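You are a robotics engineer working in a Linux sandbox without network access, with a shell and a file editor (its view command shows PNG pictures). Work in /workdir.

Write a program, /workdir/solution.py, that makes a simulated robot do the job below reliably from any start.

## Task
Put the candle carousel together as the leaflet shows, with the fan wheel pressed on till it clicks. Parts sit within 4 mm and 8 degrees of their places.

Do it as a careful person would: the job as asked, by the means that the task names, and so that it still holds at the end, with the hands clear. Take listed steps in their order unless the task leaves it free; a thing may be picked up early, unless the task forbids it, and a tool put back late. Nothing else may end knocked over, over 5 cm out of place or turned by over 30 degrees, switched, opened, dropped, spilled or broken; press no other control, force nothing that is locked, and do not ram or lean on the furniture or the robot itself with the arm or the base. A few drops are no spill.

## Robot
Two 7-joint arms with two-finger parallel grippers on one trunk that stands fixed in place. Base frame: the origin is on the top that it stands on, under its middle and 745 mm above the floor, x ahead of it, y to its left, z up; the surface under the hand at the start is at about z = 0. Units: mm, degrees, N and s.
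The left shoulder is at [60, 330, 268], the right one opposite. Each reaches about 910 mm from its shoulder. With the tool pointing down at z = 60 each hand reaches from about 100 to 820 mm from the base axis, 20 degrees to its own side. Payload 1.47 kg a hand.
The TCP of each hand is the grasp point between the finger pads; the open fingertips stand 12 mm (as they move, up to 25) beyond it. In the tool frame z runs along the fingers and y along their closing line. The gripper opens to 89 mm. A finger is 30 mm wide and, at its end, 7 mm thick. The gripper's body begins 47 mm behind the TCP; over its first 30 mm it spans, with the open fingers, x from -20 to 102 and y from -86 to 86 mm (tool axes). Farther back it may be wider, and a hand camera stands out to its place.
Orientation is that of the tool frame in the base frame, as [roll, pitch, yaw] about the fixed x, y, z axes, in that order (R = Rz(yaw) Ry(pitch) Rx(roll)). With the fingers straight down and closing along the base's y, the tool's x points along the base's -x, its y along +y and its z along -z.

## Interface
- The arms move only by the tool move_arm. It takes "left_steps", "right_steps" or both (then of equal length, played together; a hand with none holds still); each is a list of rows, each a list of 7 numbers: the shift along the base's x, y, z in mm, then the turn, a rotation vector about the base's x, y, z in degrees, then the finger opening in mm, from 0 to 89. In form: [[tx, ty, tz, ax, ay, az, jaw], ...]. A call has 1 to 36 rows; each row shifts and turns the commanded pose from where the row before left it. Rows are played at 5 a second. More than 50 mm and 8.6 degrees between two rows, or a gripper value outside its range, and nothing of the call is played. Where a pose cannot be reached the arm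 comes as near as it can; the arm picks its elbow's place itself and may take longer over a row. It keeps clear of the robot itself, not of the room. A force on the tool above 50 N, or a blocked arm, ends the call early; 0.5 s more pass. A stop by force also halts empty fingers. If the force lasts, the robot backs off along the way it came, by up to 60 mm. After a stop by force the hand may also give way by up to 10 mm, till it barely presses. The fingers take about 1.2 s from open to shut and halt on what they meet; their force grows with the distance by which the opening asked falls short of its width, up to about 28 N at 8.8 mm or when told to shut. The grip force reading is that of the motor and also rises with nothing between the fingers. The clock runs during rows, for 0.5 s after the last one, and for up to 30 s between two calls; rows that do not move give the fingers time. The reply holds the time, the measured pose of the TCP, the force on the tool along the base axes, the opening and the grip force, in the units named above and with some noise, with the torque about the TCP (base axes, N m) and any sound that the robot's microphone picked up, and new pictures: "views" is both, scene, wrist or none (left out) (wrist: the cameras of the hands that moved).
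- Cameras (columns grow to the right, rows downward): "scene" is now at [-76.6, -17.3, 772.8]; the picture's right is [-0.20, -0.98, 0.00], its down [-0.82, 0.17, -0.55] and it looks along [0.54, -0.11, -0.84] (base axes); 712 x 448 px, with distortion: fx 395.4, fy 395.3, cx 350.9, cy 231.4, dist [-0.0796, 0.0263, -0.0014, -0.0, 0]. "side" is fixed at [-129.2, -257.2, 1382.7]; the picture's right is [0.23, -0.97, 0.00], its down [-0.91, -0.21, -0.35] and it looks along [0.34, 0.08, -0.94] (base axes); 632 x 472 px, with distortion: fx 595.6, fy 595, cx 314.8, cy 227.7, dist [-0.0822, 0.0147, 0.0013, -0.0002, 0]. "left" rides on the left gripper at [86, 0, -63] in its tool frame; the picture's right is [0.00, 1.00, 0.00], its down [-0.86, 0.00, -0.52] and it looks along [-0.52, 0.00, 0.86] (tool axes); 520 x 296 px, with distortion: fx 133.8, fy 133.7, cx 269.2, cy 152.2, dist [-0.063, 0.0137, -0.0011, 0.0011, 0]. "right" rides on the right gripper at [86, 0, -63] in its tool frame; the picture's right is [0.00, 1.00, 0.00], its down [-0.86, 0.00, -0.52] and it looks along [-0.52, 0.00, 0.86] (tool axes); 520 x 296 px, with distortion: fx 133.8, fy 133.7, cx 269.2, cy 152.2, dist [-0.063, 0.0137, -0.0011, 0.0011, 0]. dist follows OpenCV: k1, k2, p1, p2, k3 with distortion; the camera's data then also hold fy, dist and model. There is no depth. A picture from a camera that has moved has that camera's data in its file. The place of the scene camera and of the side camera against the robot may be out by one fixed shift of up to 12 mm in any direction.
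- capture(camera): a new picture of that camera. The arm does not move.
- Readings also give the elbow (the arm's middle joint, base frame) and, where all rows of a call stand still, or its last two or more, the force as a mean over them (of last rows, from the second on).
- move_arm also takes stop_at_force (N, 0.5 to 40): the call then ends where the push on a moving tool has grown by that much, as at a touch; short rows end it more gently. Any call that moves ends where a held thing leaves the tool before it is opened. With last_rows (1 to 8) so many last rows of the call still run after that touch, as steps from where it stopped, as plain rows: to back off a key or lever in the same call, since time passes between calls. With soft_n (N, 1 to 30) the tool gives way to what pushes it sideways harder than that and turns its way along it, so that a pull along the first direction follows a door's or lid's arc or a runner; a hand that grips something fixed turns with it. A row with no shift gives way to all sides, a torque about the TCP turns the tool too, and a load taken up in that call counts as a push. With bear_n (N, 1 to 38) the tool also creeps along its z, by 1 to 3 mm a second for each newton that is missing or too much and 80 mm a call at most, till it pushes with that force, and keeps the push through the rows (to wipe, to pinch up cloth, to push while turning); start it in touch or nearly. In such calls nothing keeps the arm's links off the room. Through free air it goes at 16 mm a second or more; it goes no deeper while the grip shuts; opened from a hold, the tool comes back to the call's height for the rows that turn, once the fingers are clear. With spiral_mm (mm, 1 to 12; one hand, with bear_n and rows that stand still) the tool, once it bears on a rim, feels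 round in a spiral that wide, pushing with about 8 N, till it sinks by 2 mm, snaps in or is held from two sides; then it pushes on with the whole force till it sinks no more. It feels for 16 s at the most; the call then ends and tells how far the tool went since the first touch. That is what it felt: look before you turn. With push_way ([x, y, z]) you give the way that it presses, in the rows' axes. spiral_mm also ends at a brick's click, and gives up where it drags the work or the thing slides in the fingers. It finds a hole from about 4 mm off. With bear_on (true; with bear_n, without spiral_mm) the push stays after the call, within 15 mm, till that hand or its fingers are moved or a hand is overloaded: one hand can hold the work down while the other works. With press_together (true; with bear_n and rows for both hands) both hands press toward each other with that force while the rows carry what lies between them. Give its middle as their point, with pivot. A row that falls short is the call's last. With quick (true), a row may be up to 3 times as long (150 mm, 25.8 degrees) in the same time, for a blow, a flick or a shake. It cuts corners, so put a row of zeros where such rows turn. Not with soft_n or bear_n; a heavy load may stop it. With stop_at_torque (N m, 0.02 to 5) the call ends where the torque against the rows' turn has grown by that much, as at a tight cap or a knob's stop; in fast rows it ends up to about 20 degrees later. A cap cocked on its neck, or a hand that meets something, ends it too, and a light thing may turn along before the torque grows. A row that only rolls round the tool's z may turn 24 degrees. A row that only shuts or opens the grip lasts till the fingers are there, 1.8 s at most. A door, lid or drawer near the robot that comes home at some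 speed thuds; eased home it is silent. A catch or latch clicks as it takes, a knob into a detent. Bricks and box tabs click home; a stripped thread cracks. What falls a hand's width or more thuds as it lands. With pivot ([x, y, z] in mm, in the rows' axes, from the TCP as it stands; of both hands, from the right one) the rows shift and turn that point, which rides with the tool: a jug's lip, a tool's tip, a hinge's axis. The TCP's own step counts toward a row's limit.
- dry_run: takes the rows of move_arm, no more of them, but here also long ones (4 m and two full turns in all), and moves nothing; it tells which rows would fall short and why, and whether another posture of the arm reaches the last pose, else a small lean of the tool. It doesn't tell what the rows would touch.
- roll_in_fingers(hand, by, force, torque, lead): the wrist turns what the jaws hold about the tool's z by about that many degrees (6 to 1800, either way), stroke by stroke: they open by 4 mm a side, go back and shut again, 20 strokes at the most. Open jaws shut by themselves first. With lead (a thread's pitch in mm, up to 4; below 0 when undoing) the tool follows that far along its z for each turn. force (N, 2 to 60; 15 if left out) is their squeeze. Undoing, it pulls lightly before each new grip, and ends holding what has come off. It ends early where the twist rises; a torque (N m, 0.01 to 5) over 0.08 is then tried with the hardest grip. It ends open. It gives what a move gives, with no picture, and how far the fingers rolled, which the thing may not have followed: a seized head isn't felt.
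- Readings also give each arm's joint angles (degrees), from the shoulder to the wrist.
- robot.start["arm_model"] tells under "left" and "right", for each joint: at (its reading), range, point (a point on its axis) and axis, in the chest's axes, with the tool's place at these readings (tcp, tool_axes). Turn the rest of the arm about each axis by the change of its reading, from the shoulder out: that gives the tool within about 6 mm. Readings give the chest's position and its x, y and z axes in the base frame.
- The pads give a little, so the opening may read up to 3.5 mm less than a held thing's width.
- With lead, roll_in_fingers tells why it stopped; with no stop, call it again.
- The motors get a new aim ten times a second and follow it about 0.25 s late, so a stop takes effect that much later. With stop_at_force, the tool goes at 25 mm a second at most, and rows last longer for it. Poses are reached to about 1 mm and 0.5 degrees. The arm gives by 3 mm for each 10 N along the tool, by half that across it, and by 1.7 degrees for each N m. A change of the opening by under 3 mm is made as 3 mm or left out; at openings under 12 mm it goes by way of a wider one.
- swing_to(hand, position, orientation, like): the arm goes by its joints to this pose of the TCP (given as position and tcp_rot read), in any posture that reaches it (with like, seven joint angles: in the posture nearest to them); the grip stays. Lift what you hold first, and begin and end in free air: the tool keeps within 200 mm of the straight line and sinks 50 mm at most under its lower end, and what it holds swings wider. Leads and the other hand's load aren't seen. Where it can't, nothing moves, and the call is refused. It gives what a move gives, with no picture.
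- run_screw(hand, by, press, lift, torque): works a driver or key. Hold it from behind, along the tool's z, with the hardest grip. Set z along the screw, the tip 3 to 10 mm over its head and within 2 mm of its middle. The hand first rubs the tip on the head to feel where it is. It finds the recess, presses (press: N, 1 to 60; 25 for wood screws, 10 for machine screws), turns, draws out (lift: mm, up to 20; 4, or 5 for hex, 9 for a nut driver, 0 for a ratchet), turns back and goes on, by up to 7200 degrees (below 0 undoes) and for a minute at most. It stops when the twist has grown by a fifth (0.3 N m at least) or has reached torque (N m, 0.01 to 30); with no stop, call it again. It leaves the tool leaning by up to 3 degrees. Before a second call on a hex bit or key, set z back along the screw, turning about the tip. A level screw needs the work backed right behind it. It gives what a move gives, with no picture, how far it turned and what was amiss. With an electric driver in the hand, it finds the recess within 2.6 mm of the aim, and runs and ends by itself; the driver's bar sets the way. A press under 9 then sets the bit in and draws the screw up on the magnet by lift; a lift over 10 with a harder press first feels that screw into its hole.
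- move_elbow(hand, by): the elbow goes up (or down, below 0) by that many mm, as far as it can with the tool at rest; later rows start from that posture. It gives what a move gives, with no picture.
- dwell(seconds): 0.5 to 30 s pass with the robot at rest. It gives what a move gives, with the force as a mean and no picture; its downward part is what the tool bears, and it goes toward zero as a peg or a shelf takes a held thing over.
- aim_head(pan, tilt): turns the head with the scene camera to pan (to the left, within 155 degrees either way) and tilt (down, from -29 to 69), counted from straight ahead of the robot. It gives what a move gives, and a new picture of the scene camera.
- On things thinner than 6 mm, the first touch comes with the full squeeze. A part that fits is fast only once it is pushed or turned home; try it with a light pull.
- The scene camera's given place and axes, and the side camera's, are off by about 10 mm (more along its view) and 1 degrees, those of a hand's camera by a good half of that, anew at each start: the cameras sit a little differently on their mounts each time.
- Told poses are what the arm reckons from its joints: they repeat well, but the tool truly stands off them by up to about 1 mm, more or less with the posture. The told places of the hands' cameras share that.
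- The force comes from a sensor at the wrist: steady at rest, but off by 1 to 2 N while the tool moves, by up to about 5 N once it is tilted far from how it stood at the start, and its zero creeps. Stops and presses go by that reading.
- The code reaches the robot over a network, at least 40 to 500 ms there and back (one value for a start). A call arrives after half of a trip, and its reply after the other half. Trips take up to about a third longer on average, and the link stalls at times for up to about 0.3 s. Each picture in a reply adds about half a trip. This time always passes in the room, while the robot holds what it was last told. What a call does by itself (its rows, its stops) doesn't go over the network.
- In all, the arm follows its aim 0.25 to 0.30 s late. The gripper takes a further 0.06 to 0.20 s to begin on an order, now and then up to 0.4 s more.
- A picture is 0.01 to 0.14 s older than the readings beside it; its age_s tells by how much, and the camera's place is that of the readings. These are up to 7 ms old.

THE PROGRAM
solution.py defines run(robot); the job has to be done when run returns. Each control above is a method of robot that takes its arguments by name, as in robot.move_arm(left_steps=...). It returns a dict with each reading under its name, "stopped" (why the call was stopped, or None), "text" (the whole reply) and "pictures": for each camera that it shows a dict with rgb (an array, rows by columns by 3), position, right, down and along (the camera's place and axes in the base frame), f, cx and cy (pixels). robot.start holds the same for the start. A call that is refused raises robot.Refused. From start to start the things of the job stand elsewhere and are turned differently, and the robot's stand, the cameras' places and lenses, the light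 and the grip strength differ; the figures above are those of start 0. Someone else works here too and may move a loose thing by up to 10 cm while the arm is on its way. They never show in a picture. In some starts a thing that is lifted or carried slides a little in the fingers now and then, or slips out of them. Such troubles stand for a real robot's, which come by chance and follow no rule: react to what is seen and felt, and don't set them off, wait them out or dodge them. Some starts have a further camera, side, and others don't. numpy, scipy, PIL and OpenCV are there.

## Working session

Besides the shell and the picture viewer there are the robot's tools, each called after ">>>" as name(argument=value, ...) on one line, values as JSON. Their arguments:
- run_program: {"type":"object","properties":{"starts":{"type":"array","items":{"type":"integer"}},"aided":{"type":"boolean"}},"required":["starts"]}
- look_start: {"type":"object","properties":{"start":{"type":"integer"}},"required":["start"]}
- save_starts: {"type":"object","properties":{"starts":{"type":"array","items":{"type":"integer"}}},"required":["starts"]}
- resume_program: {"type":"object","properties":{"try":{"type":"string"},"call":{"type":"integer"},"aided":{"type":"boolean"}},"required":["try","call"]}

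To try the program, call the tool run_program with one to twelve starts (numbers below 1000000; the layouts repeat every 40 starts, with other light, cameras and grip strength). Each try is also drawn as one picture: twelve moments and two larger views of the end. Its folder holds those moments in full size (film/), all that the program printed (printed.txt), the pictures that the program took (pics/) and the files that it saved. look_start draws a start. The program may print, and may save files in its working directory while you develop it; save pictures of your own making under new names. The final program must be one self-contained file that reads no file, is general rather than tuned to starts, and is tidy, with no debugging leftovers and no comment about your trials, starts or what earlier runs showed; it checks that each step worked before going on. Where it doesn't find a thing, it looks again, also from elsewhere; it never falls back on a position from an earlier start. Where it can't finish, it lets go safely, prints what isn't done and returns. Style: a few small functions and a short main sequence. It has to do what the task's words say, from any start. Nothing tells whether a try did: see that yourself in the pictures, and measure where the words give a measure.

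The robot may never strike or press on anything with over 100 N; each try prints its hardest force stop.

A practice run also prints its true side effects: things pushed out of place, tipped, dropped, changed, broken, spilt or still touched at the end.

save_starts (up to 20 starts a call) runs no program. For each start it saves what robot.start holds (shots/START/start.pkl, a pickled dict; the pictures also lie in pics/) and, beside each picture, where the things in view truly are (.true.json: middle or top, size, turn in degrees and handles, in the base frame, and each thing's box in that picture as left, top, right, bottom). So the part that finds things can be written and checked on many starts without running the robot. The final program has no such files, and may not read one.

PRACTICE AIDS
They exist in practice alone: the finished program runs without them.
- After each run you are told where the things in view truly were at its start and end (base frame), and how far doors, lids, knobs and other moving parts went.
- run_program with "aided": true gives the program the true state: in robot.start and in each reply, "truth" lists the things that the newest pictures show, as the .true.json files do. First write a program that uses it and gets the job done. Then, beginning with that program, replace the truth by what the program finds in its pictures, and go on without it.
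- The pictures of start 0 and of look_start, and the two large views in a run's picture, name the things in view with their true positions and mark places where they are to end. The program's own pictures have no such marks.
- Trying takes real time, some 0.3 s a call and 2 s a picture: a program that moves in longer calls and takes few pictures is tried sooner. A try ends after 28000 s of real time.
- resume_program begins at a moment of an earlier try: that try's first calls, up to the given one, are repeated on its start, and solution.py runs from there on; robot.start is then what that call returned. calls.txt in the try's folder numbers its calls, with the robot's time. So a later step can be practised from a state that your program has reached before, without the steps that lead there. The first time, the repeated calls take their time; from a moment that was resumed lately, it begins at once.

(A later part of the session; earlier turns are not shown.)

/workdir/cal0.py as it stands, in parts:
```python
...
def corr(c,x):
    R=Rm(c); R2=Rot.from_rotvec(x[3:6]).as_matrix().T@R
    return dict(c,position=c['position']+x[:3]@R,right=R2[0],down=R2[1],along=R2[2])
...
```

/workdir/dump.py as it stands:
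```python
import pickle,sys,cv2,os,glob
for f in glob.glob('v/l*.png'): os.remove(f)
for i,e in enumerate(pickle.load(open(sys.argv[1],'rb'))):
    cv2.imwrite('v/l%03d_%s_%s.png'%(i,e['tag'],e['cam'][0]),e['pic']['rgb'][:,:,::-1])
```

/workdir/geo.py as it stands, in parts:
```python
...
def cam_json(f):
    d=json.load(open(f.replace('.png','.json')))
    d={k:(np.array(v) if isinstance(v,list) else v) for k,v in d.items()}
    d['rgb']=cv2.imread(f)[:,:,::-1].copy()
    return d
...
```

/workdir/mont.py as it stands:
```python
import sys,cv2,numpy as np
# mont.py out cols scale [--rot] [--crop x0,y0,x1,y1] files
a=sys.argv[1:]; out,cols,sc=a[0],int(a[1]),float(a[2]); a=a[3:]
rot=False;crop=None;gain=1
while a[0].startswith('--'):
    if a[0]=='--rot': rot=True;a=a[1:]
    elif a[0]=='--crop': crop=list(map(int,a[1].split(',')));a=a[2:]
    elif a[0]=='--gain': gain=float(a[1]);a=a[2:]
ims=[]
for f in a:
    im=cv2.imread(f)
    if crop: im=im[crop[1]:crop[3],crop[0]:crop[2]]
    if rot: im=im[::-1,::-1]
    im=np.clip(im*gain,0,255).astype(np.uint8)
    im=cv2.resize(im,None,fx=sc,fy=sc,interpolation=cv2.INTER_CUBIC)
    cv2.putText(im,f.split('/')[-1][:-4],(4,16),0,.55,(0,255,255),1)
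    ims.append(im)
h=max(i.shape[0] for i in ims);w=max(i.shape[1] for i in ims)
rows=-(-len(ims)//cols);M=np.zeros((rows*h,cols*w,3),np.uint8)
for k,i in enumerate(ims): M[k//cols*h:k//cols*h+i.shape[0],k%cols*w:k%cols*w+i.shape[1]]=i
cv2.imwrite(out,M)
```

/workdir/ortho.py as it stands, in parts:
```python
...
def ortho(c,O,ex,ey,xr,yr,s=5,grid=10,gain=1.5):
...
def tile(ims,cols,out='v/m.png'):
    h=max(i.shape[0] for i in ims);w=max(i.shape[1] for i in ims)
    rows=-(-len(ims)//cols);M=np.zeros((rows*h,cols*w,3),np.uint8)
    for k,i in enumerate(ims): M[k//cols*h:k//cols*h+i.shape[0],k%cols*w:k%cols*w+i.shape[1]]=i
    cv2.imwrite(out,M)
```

>>> run_program(starts=[0,40], aided=true)

```text
start 0: the program ran to its end; ended at 122 s after 62 calls; force stops 1, the hardest at 55 N; side effects: cc vane2 is still touched; picture: runs/008_start0/film.png
truly, at the start (base frame, mm): carousel base middle [324.0, -53.0, 9.0], turned -88.0 degrees; red turntable middle [470.0, 130.0, 87.0], turned -90.0 degrees; wooden fir middle [259.0, 93.0, 31.0], turned -85.0 degrees; wooden snowman middle [365.0, 319.0, 28.0], turned -110.0 degrees; wooden bell middle [254.0, 138.0, 25.0], turned -90.0 degrees; turned post middle [500.0, 225.0, 71.0], turned -90.0 degrees; red candle middle [368.0, 105.0, 41.0], turned -90.0 degrees; turned post middle [470.0, 280.0, 71.0], turned -90.0 degrees; red candle middle [368.0, 165.0, 41.0], turned -90.0 degrees; turned post middle [435.0, 225.0, 71.0], turned -90.0 degrees; red candle middle [368.0, 225.0, 41.0], turned -90.0 degrees; green crown piece middle [340.0, -242.0, 31.0], turned -29.0 degrees; fan vane middle [397.0, -528.0, 9.0], turned -81.0 degrees; fan vane middle [340.0, -391.0, 29.0], turned 91.0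 degrees; fan vane middle [384.0, -390.0, 29.0], turned 91.0 degrees; fan vane middle [608.0, -436.0, 9.0], turned -36.0 degrees
truly, at the end (base frame, mm): carousel base middle [324.0, -53.0, 9.0], turned -88.0 degrees; red turntable middle [328.0, -60.0, 97.0], turned -90.0 degrees; wooden fir middle [259.0, 93.0, 31.0], turned -85.0 degrees; wooden snowman middle [365.0, 319.0, 28.0], turned -110.0 degrees; wooden bell middle [254.0, 138.0, 25.0], turned -90.0 degrees; turned post middle [500.0, 225.0, 71.0], turned -90.0 degrees; red candle middle [368.0, 105.0, 41.0], turned -90.0 degrees; turned post middle [470.0, 280.0, 71.0], turned -90.0 degrees; red candle middle [368.0, 165.0, 41.0], turned -90.0 degrees; turned post middle [435.0, 225.0, 71.0], turned -90.0 degrees; red candle middle [368.0, 225.0, 41.0], turned -90.0 degrees; green crown piece middle [340.0, -242.0, 31.0], turned -29.0 degrees; fan vane middle [397.0, -528.0, 9.0], turned -81.0 degrees; fan vane middle [339.0, -391.0, 29.0], turned 91.0 degrees; fan vane middle [380.0, -158.0, 302.0], turned -90.0 degrees; fan vane middle [608.0, -436.0, 9.0], turned -36.0 degrees
-0.  68. -22.] 0.0 None ['stops so far: 1, the hardest at 55 N']
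  TEXT ['stops so far: 1, the hardest at 55 N']
tt [336.3 -21.2 168. ] [0.3 0.  0.1] [-0.13 -0.06 -0.2 ] [47.6, -6.0, 0.6, 134.1, -0.1, 52.1, -21.6]
swing right [ 400. -330.  260.] [-0.3 -0.4 -0.2] [-18. -21.  -1. 135.  29.  78.  62.] [-17. -21.  -1. 135.  28.  78.  63.] 0.0 None ['stops so far: 1, the hardest at 55 N']
  TEXT ['stops so far: 1, the hardest at 55 N']
wh [ 463.7 -255.1   94.4] [-0.3  0.5  0.1] [-0.    0.09  0.24] [-8.6, 2.9, 9.1, 139.6, 36.9, 43.7, 61.8]
  TEXT ['stops so far: 1, the hardest at 55 N']
swing right [ 384. -405.  200.] [0.3 0.4 0. ] [-13. -25.  -0. 146.   0.  59.  77.] [-14. -25.   1. 146.   0.  59.  77.] 0.0 None ['stops so far: 1, the hardest at 55 N']
swing right [ 384. -419.  260.] [-0.7  0.2 -0.5] [-15. -27.  -0. 138.   0.  70.  75.] [-15. -28.  -0. 138.  -0.  70.  75.] 0.0 None ['stops so far: 1, the hardest at 55 N']
  TEXT ['stops so far: 1, the hardest at 55 N']
  TEXT ['stops so far: 1, the hardest at 55 N']
  TEXT ['stops so far: 1, the hardest at 55 N']
  TEXT ['stops so far: 1, the hardest at 55 N']
grip right 0 10.1 28.1 [ 0.7  0.1 -0.1]
  TEXT ['stops so far: 1, the hardest at 55 N']
swing right [ 380. -130.  330.] [-0.1 -0.2 -0.3] [ 32. -20.  -0. 120.   0.  80. 122.] [ 30. -20.   2. 120.   0.  80. 122.] 0.0 None ['stops so far: 1, the hardest at 55 N']
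swing left [380.  80. 330.] [ 0.4 -0.4 -0.5] [ 20. -28.  -2. 138.  48.  63.  88.] [ 20. -28.  -1. 138.  48.  63.  88.] 0.01 None ['stops so far: 1, the hardest at 55 N']
  TEXT ['stops so far: 1, the hardest at 55 N']
v1 [380.1 -38.8 340.5] [ 0.1 -0.4 -0.1] [-0.    0.21 -0.04] [28.7, -19.1, 4.3, 135.4, 71.9, 50.7, 80.0]
  TEXT ['stops so far: 1, the hardest at 55 N']
swing right [ 380. -130.  330.] [-0.3  0.2 -0.1] [ 32. -20.  -0. 120.   0.  80.  32.] [ 32. -20.   0. 120.  -0.  80.  32.] 0.0 None ['stops so far: 1, the hardest at 55 N']
  TEXT ['stops so far: 1, the hardest at 55 N']
v3 [380.1 -38.6 340.4] [ 0.1 -0.2 -0.2] [-0.    0.21 -0.04] [28.6, -19.1, 4.3, 135.5, 71.9, 50.7, 79.9]
  TEXT ['stops so far: 1, the hardest at 55 N']
swing right [ 380. -130.  330.] [ 0.1  0.1 -0.1] [ 32. -20.  -0. 120.   0.  80. -58.] [ 31. -20.   0. 120.   0.  80. -58.] 0.0 None ['stops so far: 1, the hardest at 55 N']
  TEXT ['stops so far: 1, the hardest at 55 N']
v4 [380.1 -38.6 340.4] [ 0.1 -0.2 -0.2] [-0.    0.21 -0.04] [28.6, -19.1, 4.3, 135.5, 71.9, 50.7, 79.9]
  TEXT ['stops so far: 1, the hardest at 55 N']

start 40: the program ran to its end; ended at 92 s after 57 calls; force stops 1, the hardest at 52 N; side effects: cc vane2 is still touched; picture: runs/008_start40/film.png
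truly, at the start (base frame, mm): carousel base middle [324.0, -53.0, 9.0], turned -88.0 degrees; red turntable middle [470.0, 130.0, 87.0], turned -90.0 degrees; wooden fir middle [259.0, 93.0, 31.0], turned -85.0 degrees; wooden snowman middle [365.0, 319.0, 28.0], turned -110.0 degrees; wooden bell middle [254.0, 138.0, 25.0], turned -90.0 degrees; turned post middle [500.0, 225.0, 71.0], turned -90.0 degrees; red candle middle [368.0, 105.0, 41.0], turned -90.0 degrees; turned post middle [470.0, 280.0, 71.0], turned -90.0 degrees; red candle middle [368.0, 165.0, 41.0], turned -90.0 degrees; turned post middle [435.0, 225.0, 71.0], turned -90.0 degrees; red candle middle [368.0, 225.0, 41.0], turned -90.0 degrees; green crown piece middle [340.0, -242.0, 31.0], turned -29.0 degrees; fan vane middle [397.0, -528.0, 9.0], turned -81.0 degrees; fan vane middle [340.0, -391.0, 29.0], turned 91.0 degrees; fan vane middle [384.0, -390.0, 29.0], turned 91.0 degrees; fan vane middle [608.0, -436.0, 9.0], turned -36.0 degrees
truly, at the end (base frame, mm): carousel base middle [324.0, -53.0, 9.0], turned -88.0 degrees; red turntable middle [324.0, -53.0, 84.0], turned -91.0 degrees; wooden fir middle [259.0, 93.0, 31.0], turned -85.0 degrees; wooden snowman middle [365.0, 319.0, 28.0], turned -110.0 degrees; wooden bell middle [254.0, 138.0, 25.0], turned -90.0 degrees; turned post middle [500.0, 225.0, 71.0], turned -90.0 degrees; red candle middle [368.0, 105.0, 41.0], turned -90.0 degrees; turned post middle [470.0, 280.0, 71.0], turned -90.0 degrees; red candle middle [368.0, 165.0, 41.0], turned -90.0 degrees; turned post middle [435.0, 225.0, 71.0], turned -90.0 degrees; red candle middle [368.0, 225.0, 41.0], turned -90.0 degrees; green crown piece middle [340.0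, -242.0, 31.0], turned -29.0 degrees; fan vane middle [397.0, -528.0, 9.0], turned -81.0 degrees; fan vane middle [340.0, -391.0, 29.0], turned 91.0 degrees; fan vane middle [380.0, -159.0, 302.0], turned -90.0 degrees; fan vane middle [608.0, -436.0, 9.0], turned -36.0 degrees
st at 52 N']
tt [336.2 -21.4 168. ] [ 0.2 -0.2  0.1] [-0.19  0.07 -0.2 ] [49.0, -6.0, -0.8, 134.0, -0.2, 52.2, -21.5]
swing right [ 400. -330.  260.] [-0.1 -0.2  0.4] [-18. -21.  -1. 135.  29.  78.  62.] [-17. -21.  -1. 135.  28.  78.  63.] 0.0 None ['stops so far: 1, the hardest at 52 N']
  TEXT ['stops so far: 1, the hardest at 52 N']
wh [ 463.6 -255.3   94. ] [-0.4  0.3 -0.3] [ 0.1  -0.09  0.06] [-8.6, 2.8, 9.2, 139.9, 37.3, 43.4, 61.6]
  TEXT ['stops so far: 1, the hardest at 52 N']
swing right [ 384. -405.  200.] [0.1 0.4 0.3] [-13. -25.   0. 146.  -0.  59.  77.] [-14. -25.   0. 146.   0.  59.  77.] 0.0 None ['stops so far: 1, the hardest at 52 N']
swing right [ 384. -419.  260.] [-0.4 -0.6 -0.2] [-15. -27.   0. 138.  -0.  70.  75.] [-15. -28.  -1. 138.  -0.  70.  75.] 0.0 None ['stops so far: 1, the hardest at 52 N']
  TEXT ['stops so far: 1, the hardest at 52 N']
  TEXT ['stops so far: 1, the hardest at 52 N']
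  TEXT ['stops so far: 1, the hardest at 52 N']
  TEXT ['stops so far: 1, the hardest at 52 N']
  TEXT ['stops so far: 1, the hardest at 52 N']
  TEXT ['stops so far: 1, the hardest at 52 N']
grip right 0 10.0 27.4 [-0.1 -0.3 -0.4]
  TEXT ['stops so far: 1, the hardest at 52 N']
swing right [ 380. -130.  330.] [ 0.2 -1.   0. ] [ 32. -20.   0. 120.  -0.  80. 122.] [ 30. -20.   2. 120.   1.  80. 121.] 0.0 None ['stops so far: 1, the hardest at 52 N']
swing left [380.  80. 330.] [-0.2  0.   0.1] [ 20. -28.  -2. 138.  48.  63.  88.] [ 20. -28.  -2. 138.  48.  63.  88.] 0.01 None ['stops so far: 1, the hardest at 52 N']
  TEXT ['stops so far: 1, the hardest at 52 N']
v1 [379.7 -38.3 340.3] [-0.3  0.1 -0.3] [ 0.2  -0.05 -0.01] [29.1, -19.3, 4.0, 135.6, 71.6, 50.2, 80.1]
  TEXT ['stops so far: 1, the hardest at 52 N']
swing right [ 380. -130.  330.] [ 0.1  0.3 -0.3] [ 32. -20.   0. 120.  -0.  80.  32.] [ 31. -20.   1. 120.   0.  80.  32.] 0.0 None ['stops so far: 1, the hardest at 52 N']
  TEXT ['stops so far: 1, the hardest at 52 N']
v3 [379.7 -38.2 340.3] [-0.3  0.2 -0.3] [ 0.2  -0.1   0.07] [29.1, -19.3, 4.0, 135.6, 71.6, 50.2, 80.0]
  TEXT ['stops so far: 1, the hardest at 52 N']
swing right [ 380. -130.  330.] [ 0.1 -0.1 -0.2] [ 32. -20.   0. 120.  -0.  80. -58.] [ 34. -20.  -2. 120.  -0.  80. -58.] 0.0 None ['stops so far: 1, the hardest at 52 N']
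  TEXT ['stops so far: 1, the hardest at 52 N']
v4 [379.7 -38.2 340.3] [-0.3  0.2 -0.3] [ 0.2  -0.1   0.07] [29.1, -19.3, 4.0, 135.6, 71.6, 50.2, 80.0]
  TEXT ['stops so far: 1, the hardest at 52 N']
```

```bash
cd /workdir; ls -la --time-style=full-iso runs/008_start0 runs/009_start40; cut -c1-200 runs/008_start0/printed.txt | head -70
```

```text
runs/008_start0:
total 7756
drwxr-xr-x 4 agent agent    4096 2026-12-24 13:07:12.990163610 +0000 .
drwxr-xr-x 9 agent agent    4096 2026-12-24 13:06:04.618160341 +0000 ..
-rw-r--r-- 1 agent agent    1174 1970-01-01 00:00:00.000000000 +0000 calls.txt
drwxr-xr-x 2 agent agent    4096 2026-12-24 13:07:12.982163610 +0000 film
-rw-r--r-- 1 agent agent 1382463 1970-01-01 00:00:00.000000000 +0000 film.png
-rw-r--r-- 1 agent agent 6520634 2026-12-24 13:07:03.018826958 +0000 log.pkl
drwxr-xr-x 2 agent agent    4096 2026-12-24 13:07:03.011557427 +0000 pics
-rw-r--r-- 1 agent agent    6944 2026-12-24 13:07:03.014163133 +0000 printed.txt
-rw-r--r-- 1 agent agent    7123 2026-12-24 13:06:03.753436686 +0000 solution.py
swing right [ 350. -350.  330.] [-0.1 -0.5  0. ] [ -4. -37.  -0. 133.   0.  84.  -4.] [ -4. -37.   0. 133.  -0.  84.  -4.] 0.0 None []
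swing left [470. 129. 260.] [-0.3  0.3  0. ] [ 26.  -4.   0. 116.  -0.  68. -64.] [ 20.  -4.   6. 116.   0.  68. -64.] 0.0 None []
grip left 0 8.0 27.8 [-0.6  0.  -0.6]
swing left [324. -55. 200.] [-1.5 -0.9 -0.7] [ 56.   1.   0. 120.   0.  58. -34.] [ 34.   1.  22. 121.  -0.  58. -34.] 0.0 None []
swing right [ 324. -190.  130.] [ 0.2  0.1 -0.4] [-20. -31.  27. 164.  60.  60.  55.] [-18. -30.  26. 164.  59.  59.  55.] 0.24 None []
tt [ 323.4 -128.2  158.3] [-0.4  0.   0.1] [ 0.6   0.3  -0.04] [-12.0, -31.9, 27.9, 161.7, 67.6, 60.5, 60.2]
  SYNC left [323.8 -54.8 155. ] [328.5 -59.4 172.5] None
  SYNC left [324.7 -55.7 158.5] [328.6 -59.8 168.9] None
  TEXT ['stops so far: 1, the hardest at 55 N', 'stopped in row 1 (left hand): the force on the tool passed its limit at 55 N (the readings are from after the stop) (hand on the other arm); the comman
  SYNC left [324.8 -55.8 157.8] [326.6 -49.1 155.3] stopped in row 1 (left hand): the force on the tool passed its limit at 55 N (the readings are from after the stop) (hand on the other arm); the com
  TEXT ['stops so far: 1, the hardest at 55 N']
  SYNC left [324.4 -53.7 155.1] [327.  -60.7 168.4] None
  TEXT ['stops so far: 1, the hardest at 55 N']
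  SYNC right [ 323.8 -103.7  101.3] [ 315.5 -108.7   80.8] None
tt [ 315.5 -108.7   80.8] [0. 0. 0.] [0. 0. 0.] [-9.5, -13.7, 35.9, 161.4, 78.3, 43.9, 51.6]
  TEXT ['stops so far: 1, the hardest at 55 N']
    [325.6 -62.2 166.1] [-0.3 -0.2 -1.1] [0.03, -0.06, 0.01]
  TEXT ['stops so far: 1, the hardest at 55 N']
    [325.5 -62.2 164.6] [-0.3 -0.1 -0.6] [0.01, -0.06, 0.01]
  TEXT ['stops so far: 1, the hardest at 55 N']
    [325.5 -62.2 163.1] [-0.2 -0.2 -0.5] [0.03, -0.05, 0.01]
  TEXT ['stops so far: 1, the hardest at 55 N']
    [325.4 -62.2 162. ] [-0.1  0.1 -0.5] [-0.02, -0.02, 0.02]
  TEXT ['stops so far: 1, the hardest at 55 N']
    [325.5 -62.2 160.6] [-0.2  0.2 -1. ] [-0.03, -0.04, 0.0]
  TEXT ['stops so far: 1, the hardest at 55 N']
    [325.3 -62.1 158.9] [-0.2  0.  -1. ] [0.01, -0.04, 0.01]
  TEXT ['stops so far: 1, the hardest at 55 N']
    [325.3 -61.9 157. ] [-0.1  0.  -0.3] [0.0, -0.02, 0.02]
  TEXT ['stops so far: 1, the hardest at 55 N']
    [325.2 -61.9 156. ] [-0.1  0.3 -0.7] [-0.04, -0.01, 0.01]
  TEXT ['stops so far: 1, the hardest at 55 N']
    [325.2 -61.9 154.7] [-0.3 -0.3 -0.9] [0.05, -0.03, 0.01]
  TEXT ['stops so far: 1, the hardest at 55 N']
    [325.1 -62.  152.9] [-0.2 -0.1 -0.8] [0.02, -0.02, 0.01]
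  TEXT ['stops so far: 1, the hardest at 55 N']
    [325.1 -62.  151.5] [-0.2  0.  -1. ] [0.01, -0.03, 0.01]
  TEXT ['stops so far: 1, the hardest at 55 N']
    [325.4 -62.2 150.7] [-0.4  0.3  2.2] [0.07, 0.0, 0.01]
  TEXT ['stops so far: 1, the hardest at 55 N']
    [325.6 -62.4 150.7] [-0.6  0.5  4.1] [0.11, 0.03, 0.01]
  TEXT ['stops so far: 1, the hardest at 55 N']
    [325.2 -63.3 150.6] [-0.4  0.8  7. ] [0.11, 0.01, 0.01]
  TEXT ['stops so far: 1, the hardest at 55 N']
grip left 30 30.1 0.0 [-0.1 -0.1 -0.2]
  TEXT ['stops so far: 1, the hardest at 55 N']
swing left [330. 330. 300.] [-0.3  0.2 -0.2] [ -0. -42.   0. 140.  -0.  81. -90.] [ -1. -42.   1. 140.   0.  81. -90.] 0.0 None ['stops so far: 1, the hardest at 55 N']
  TEXT ['stops so far: 1, the hardest at 55 N']
tt [324.2 -85.1 108.6] [0.4 0.3 0.4] [-0.1  -0.25 -0.07] [-6.5, -19.5, 39.2, 159.3, 75.4, 42.2, 61.2]
  TEXT ['stops so far: 1, the hardest at 55 N']
tt [ 323.8 -143.5  174.4] [0.  0.1 0.5] [-0.3  -0.36 -0.05] [-11.5, -33.1, 20.5, 162.2, 65.4, 64.8, 57.4]
swing right [324. -91. 260.] [0.7 0.2 0.4] [ 42. -23.  -0. 134.   0.  69. 132.] [ 40. -23.   2. 134.   1.  69. 132.] 0.0 None ['stops so far: 1, the hardest at 55 N']
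  TEXT ['stops so far: 1, the hardest at 55 N']
tt [323.8 -90.5 167.8] [ 0.   0.  -0.1] [-0.2 -0.   0.1] [38.9, -17.4, 3.3, 145.2, 1.1, 52.3, 131.3]
swing right [360. -55. 260.] [-0.4  0.3 -0.2] [ 43. -13.  -0. 125.   0.  68.  43.] [ 43. -13.   0. 126.   0.  68.  43.] 0.0 None ['stops so far: 1, the hardest at 55 N']
  TEXT ['stops so far: 1, the hardest at 55 N']
tt [359.5 -55.  167.6] [-0.  -0.2 -0.3] [-0.  -0.1 -0.1] [41.9, -7.6, 0.7, 135.8, 0.1, 51.7, 42.6]
swing right [336. -21. 260.] [-0.2  0.3  0. ] [ 48. -12.  -0. 124.   0.  68. -22.] [ 48. -12.   0. 124.  -0.  68. -22.] 0.0 None ['stops so far: 1, the hardest at 55 N']
  TEXT ['stops so far: 1, the hardest at 55 N']
tt [336.3 -21.2 168. ] [0.3 0.  0.1] [-0.13 -0.06 -0.2 ] [47.6, -6.0, 0.6, 134.1, -0.1, 52.1, -21.6]
swing right [ 400. -330.  260.] [-0.3 -0.4 -0.2] [-18. -21.  -1. 135.  29.  78.  62.] [-17. -21.  -1. 135.  28.  78.  63.] 0.0 None ['stops so far: 1, the hardest at 55 N']
  TEXT ['stops so far: 1, the hardest at 55 N']
wh [ 463.7 -255.1   94.4] [-0.3  0.5  0.1] [-0.    0.09  0.24] [-8.6, 2.9, 9.1, 139.6, 36.9, 43.7, 61.8]
  TEXT ['stops so far: 1, the hardest at 55 N']
swing right [ 384. -405.  200.] [0.3 0.4 0. ] [-13. -25.  -0. 146.   0.  59.  77.] [-14. -25.   1. 146.   0.  59.  77.] 0.0 None ['stops so far: 1, the hardest at 55 N']
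swing right [ 384. -419.  260.] [-0.7  0.2 -0.5] [-15. -27.  -0. 138.   0.  70.  75.] [-15. -28.  -0. 138.  -0.  70.  75.] 0.0 None ['stops so far: 1, the hardest at 55 N']
  TEXT ['stops so far: 1, the hardest at 55 N']
  TEXT ['stops so far: 1, the hardest at 55 N']
  TEXT ['stops so far: 1, the hardest at 55 N']
  TEXT ['stops so far: 1, the hardest at 55 N']ls: cannot access 'runs/009_start40': No such file or directory
```

```bash
cd /workdir; grep -v "TEXT \['stops" runs/008_start40/printed.txt | cut -c1-120 | sed -n 7,26p; python3 dump.py runs/008_start40/log.pkl; python3 mont.py v/m.png 4 1.6 --rot --gain 1.3 --crop 110,10,410,270 $(ls v/l0* | tail -n 12)
```

```text
  SYNC left [323.8 -54.8 155. ] [329.5 -58.9 173.2] None
  SYNC left [324.9 -55.6 158.6] [328.5 -57.9 169.3] None
  SYNC left [324.7 -55.4 157.9] [327.6 -58.  167.4] stopped in row 1 (right hand): the force on the tool passed its limi
  SYNC right [ 323.8 -103.7  101.3] [ 316.  -109.    81.9] None
tt [ 316.  -109.    81.9] [0. 0. 0.] [0. 0. 0.] [-9.2, -14.3, 36.1, 161.5, 78.0, 43.6, 51.9]
    [323.8 -56.7 156.2] [-0.4 -0.2 -0.7] [0.04, -0.06, 0.0]
    [324.1 -56.7 154.3] [-0.2 -0.1 -0.6] [0.02, -0.04, 0.0]
    [323.9 -56.7 153. ] [-0.1  0.1 -0.8] [-0.01, -0.02, 0.0]
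    [323.8 -56.5 151.3] [-0.2  0.1 -0.5] [-0.02, -0.02, 0.0]
    [324.  -56.6 150.7] [-0.2 -0.2  1. ] [0.0, -0.07, 0.0]
    [324.2 -56.9 150.7] [-0.6  0.3  4.4] [0.1, 0.0, 0.0]
    [324.4 -57.5 150.5] [-0.9  0.6  6. ] [0.11, 0.02, 0.0]
    [324.4 -57.6 150.5] [-0.9  0.5  8.7] [0.14, 0.05, 0.0]
  SYNC left [324.6 -55.4 144. ] [324.6 -57.9 150.5] None
    [324.6 -57.9 150.5] [-1.2  0.6 10.3] [0.15, 0.07, 0.0]
grip left 30 30.0 0.1 [-0.3  0.   0.1]
  SYNC left [323.8 -54.8 260. ] [323.  -53.1 253.7] None
swing left [330. 330. 300.] [0.  0.3 0. ] [  0. -42.   0. 140.  -0.  81. -90.] [ -0. -42.   0. 140.   0.  82. -90.] 0.0 
tt [324.  -85.1 107.8] [ 0.2  0.3 -0.4] [ 0.2   0.16 -0.28] [-6.6, -19.2, 38.9, 159.3, 75.5, 42.4, 61.0]
tt [ 323.9 -143.9  173.6] [ 0.1 -0.3 -0.3] [ 0.2   0.14 -0.16] [-11.7, -32.6, 20.2, 162.2, 65.5, 65.1, 57.1]
```

View /workdir/v/m.png

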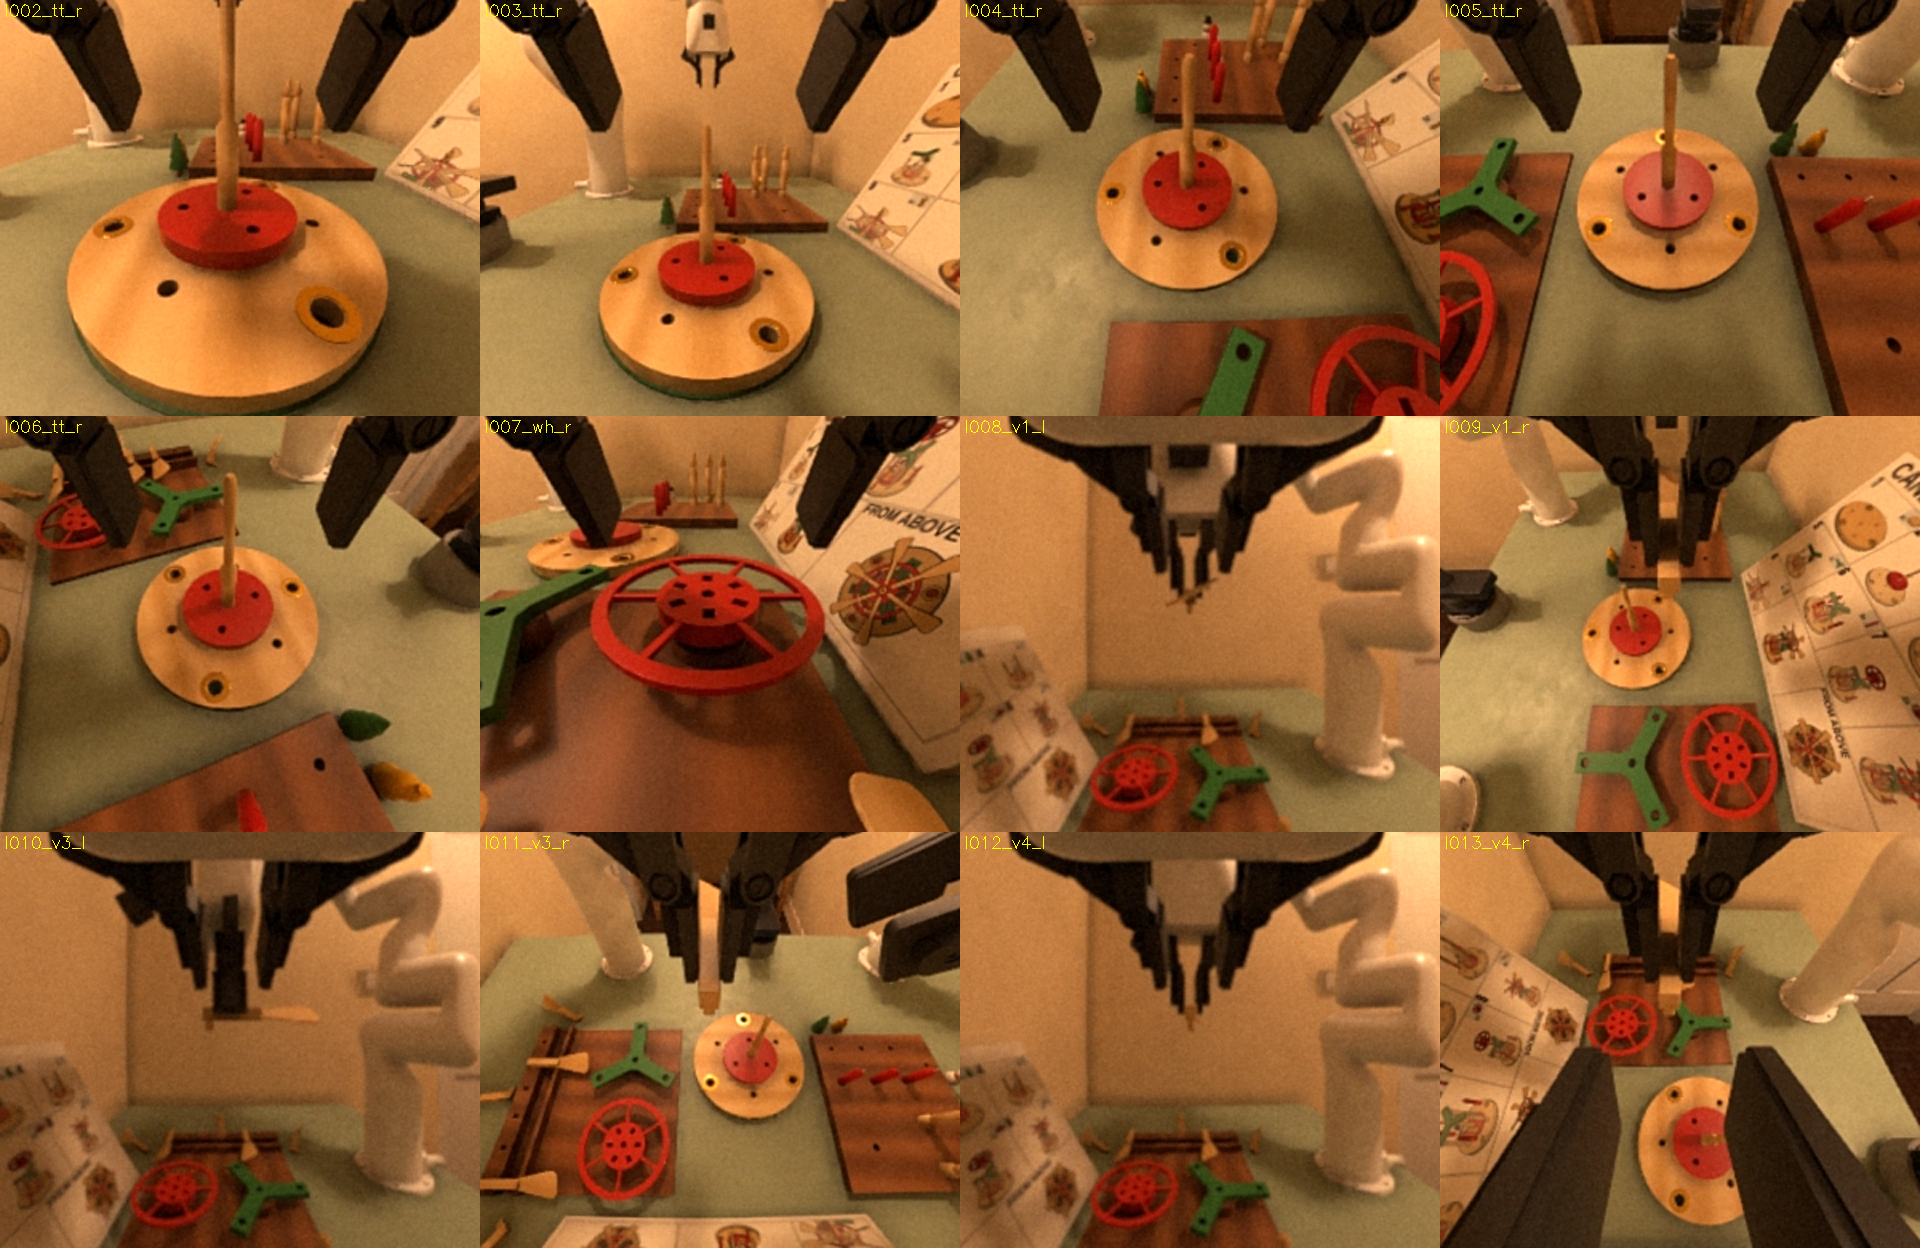

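```bash
cd /workdir
python3 -c "
from ortho import *
P='runs/005_start0/pics/'; x=np.load('cal1_right.npy')
C={i:corr(cam_json(P+'%03d_right.png'%i),x) for i in (5,29,33,37,41,45,49,53,57,61,65,69,72,76,80,84)}
ex=np.array([-.017,1,0]);ey=np.array([-1,-.017,0]);ez=np.array([0,0,1.])
O=np.array([384,-438,0.])
ims=[ortho(C[i],O+[0,0,z],ex,ey,(-15,110),(-25,25),7.5,5) for i,z in ((53,36),(69,36),(61,36),(65,36))]
ims+=[ortho(C[i],O+d*ey,ex,ez,(-15,110),(0,50),7.5,5) for i,d in ((57,5),(65,-5))]
O=np.array([397,-528,0.]); a=np.radians(-81); ex=np.array([np.cos(a),np.sin(a),0]);ey=np.cross(ez,ex)
ims+=[ortho(C[i],O+[0,0,10],ex,ey,(-62,63),(-25,25),7.5,5) for i in (72,80,84,76)]
tile(ims,2)
"
```

```text
(no output)
```

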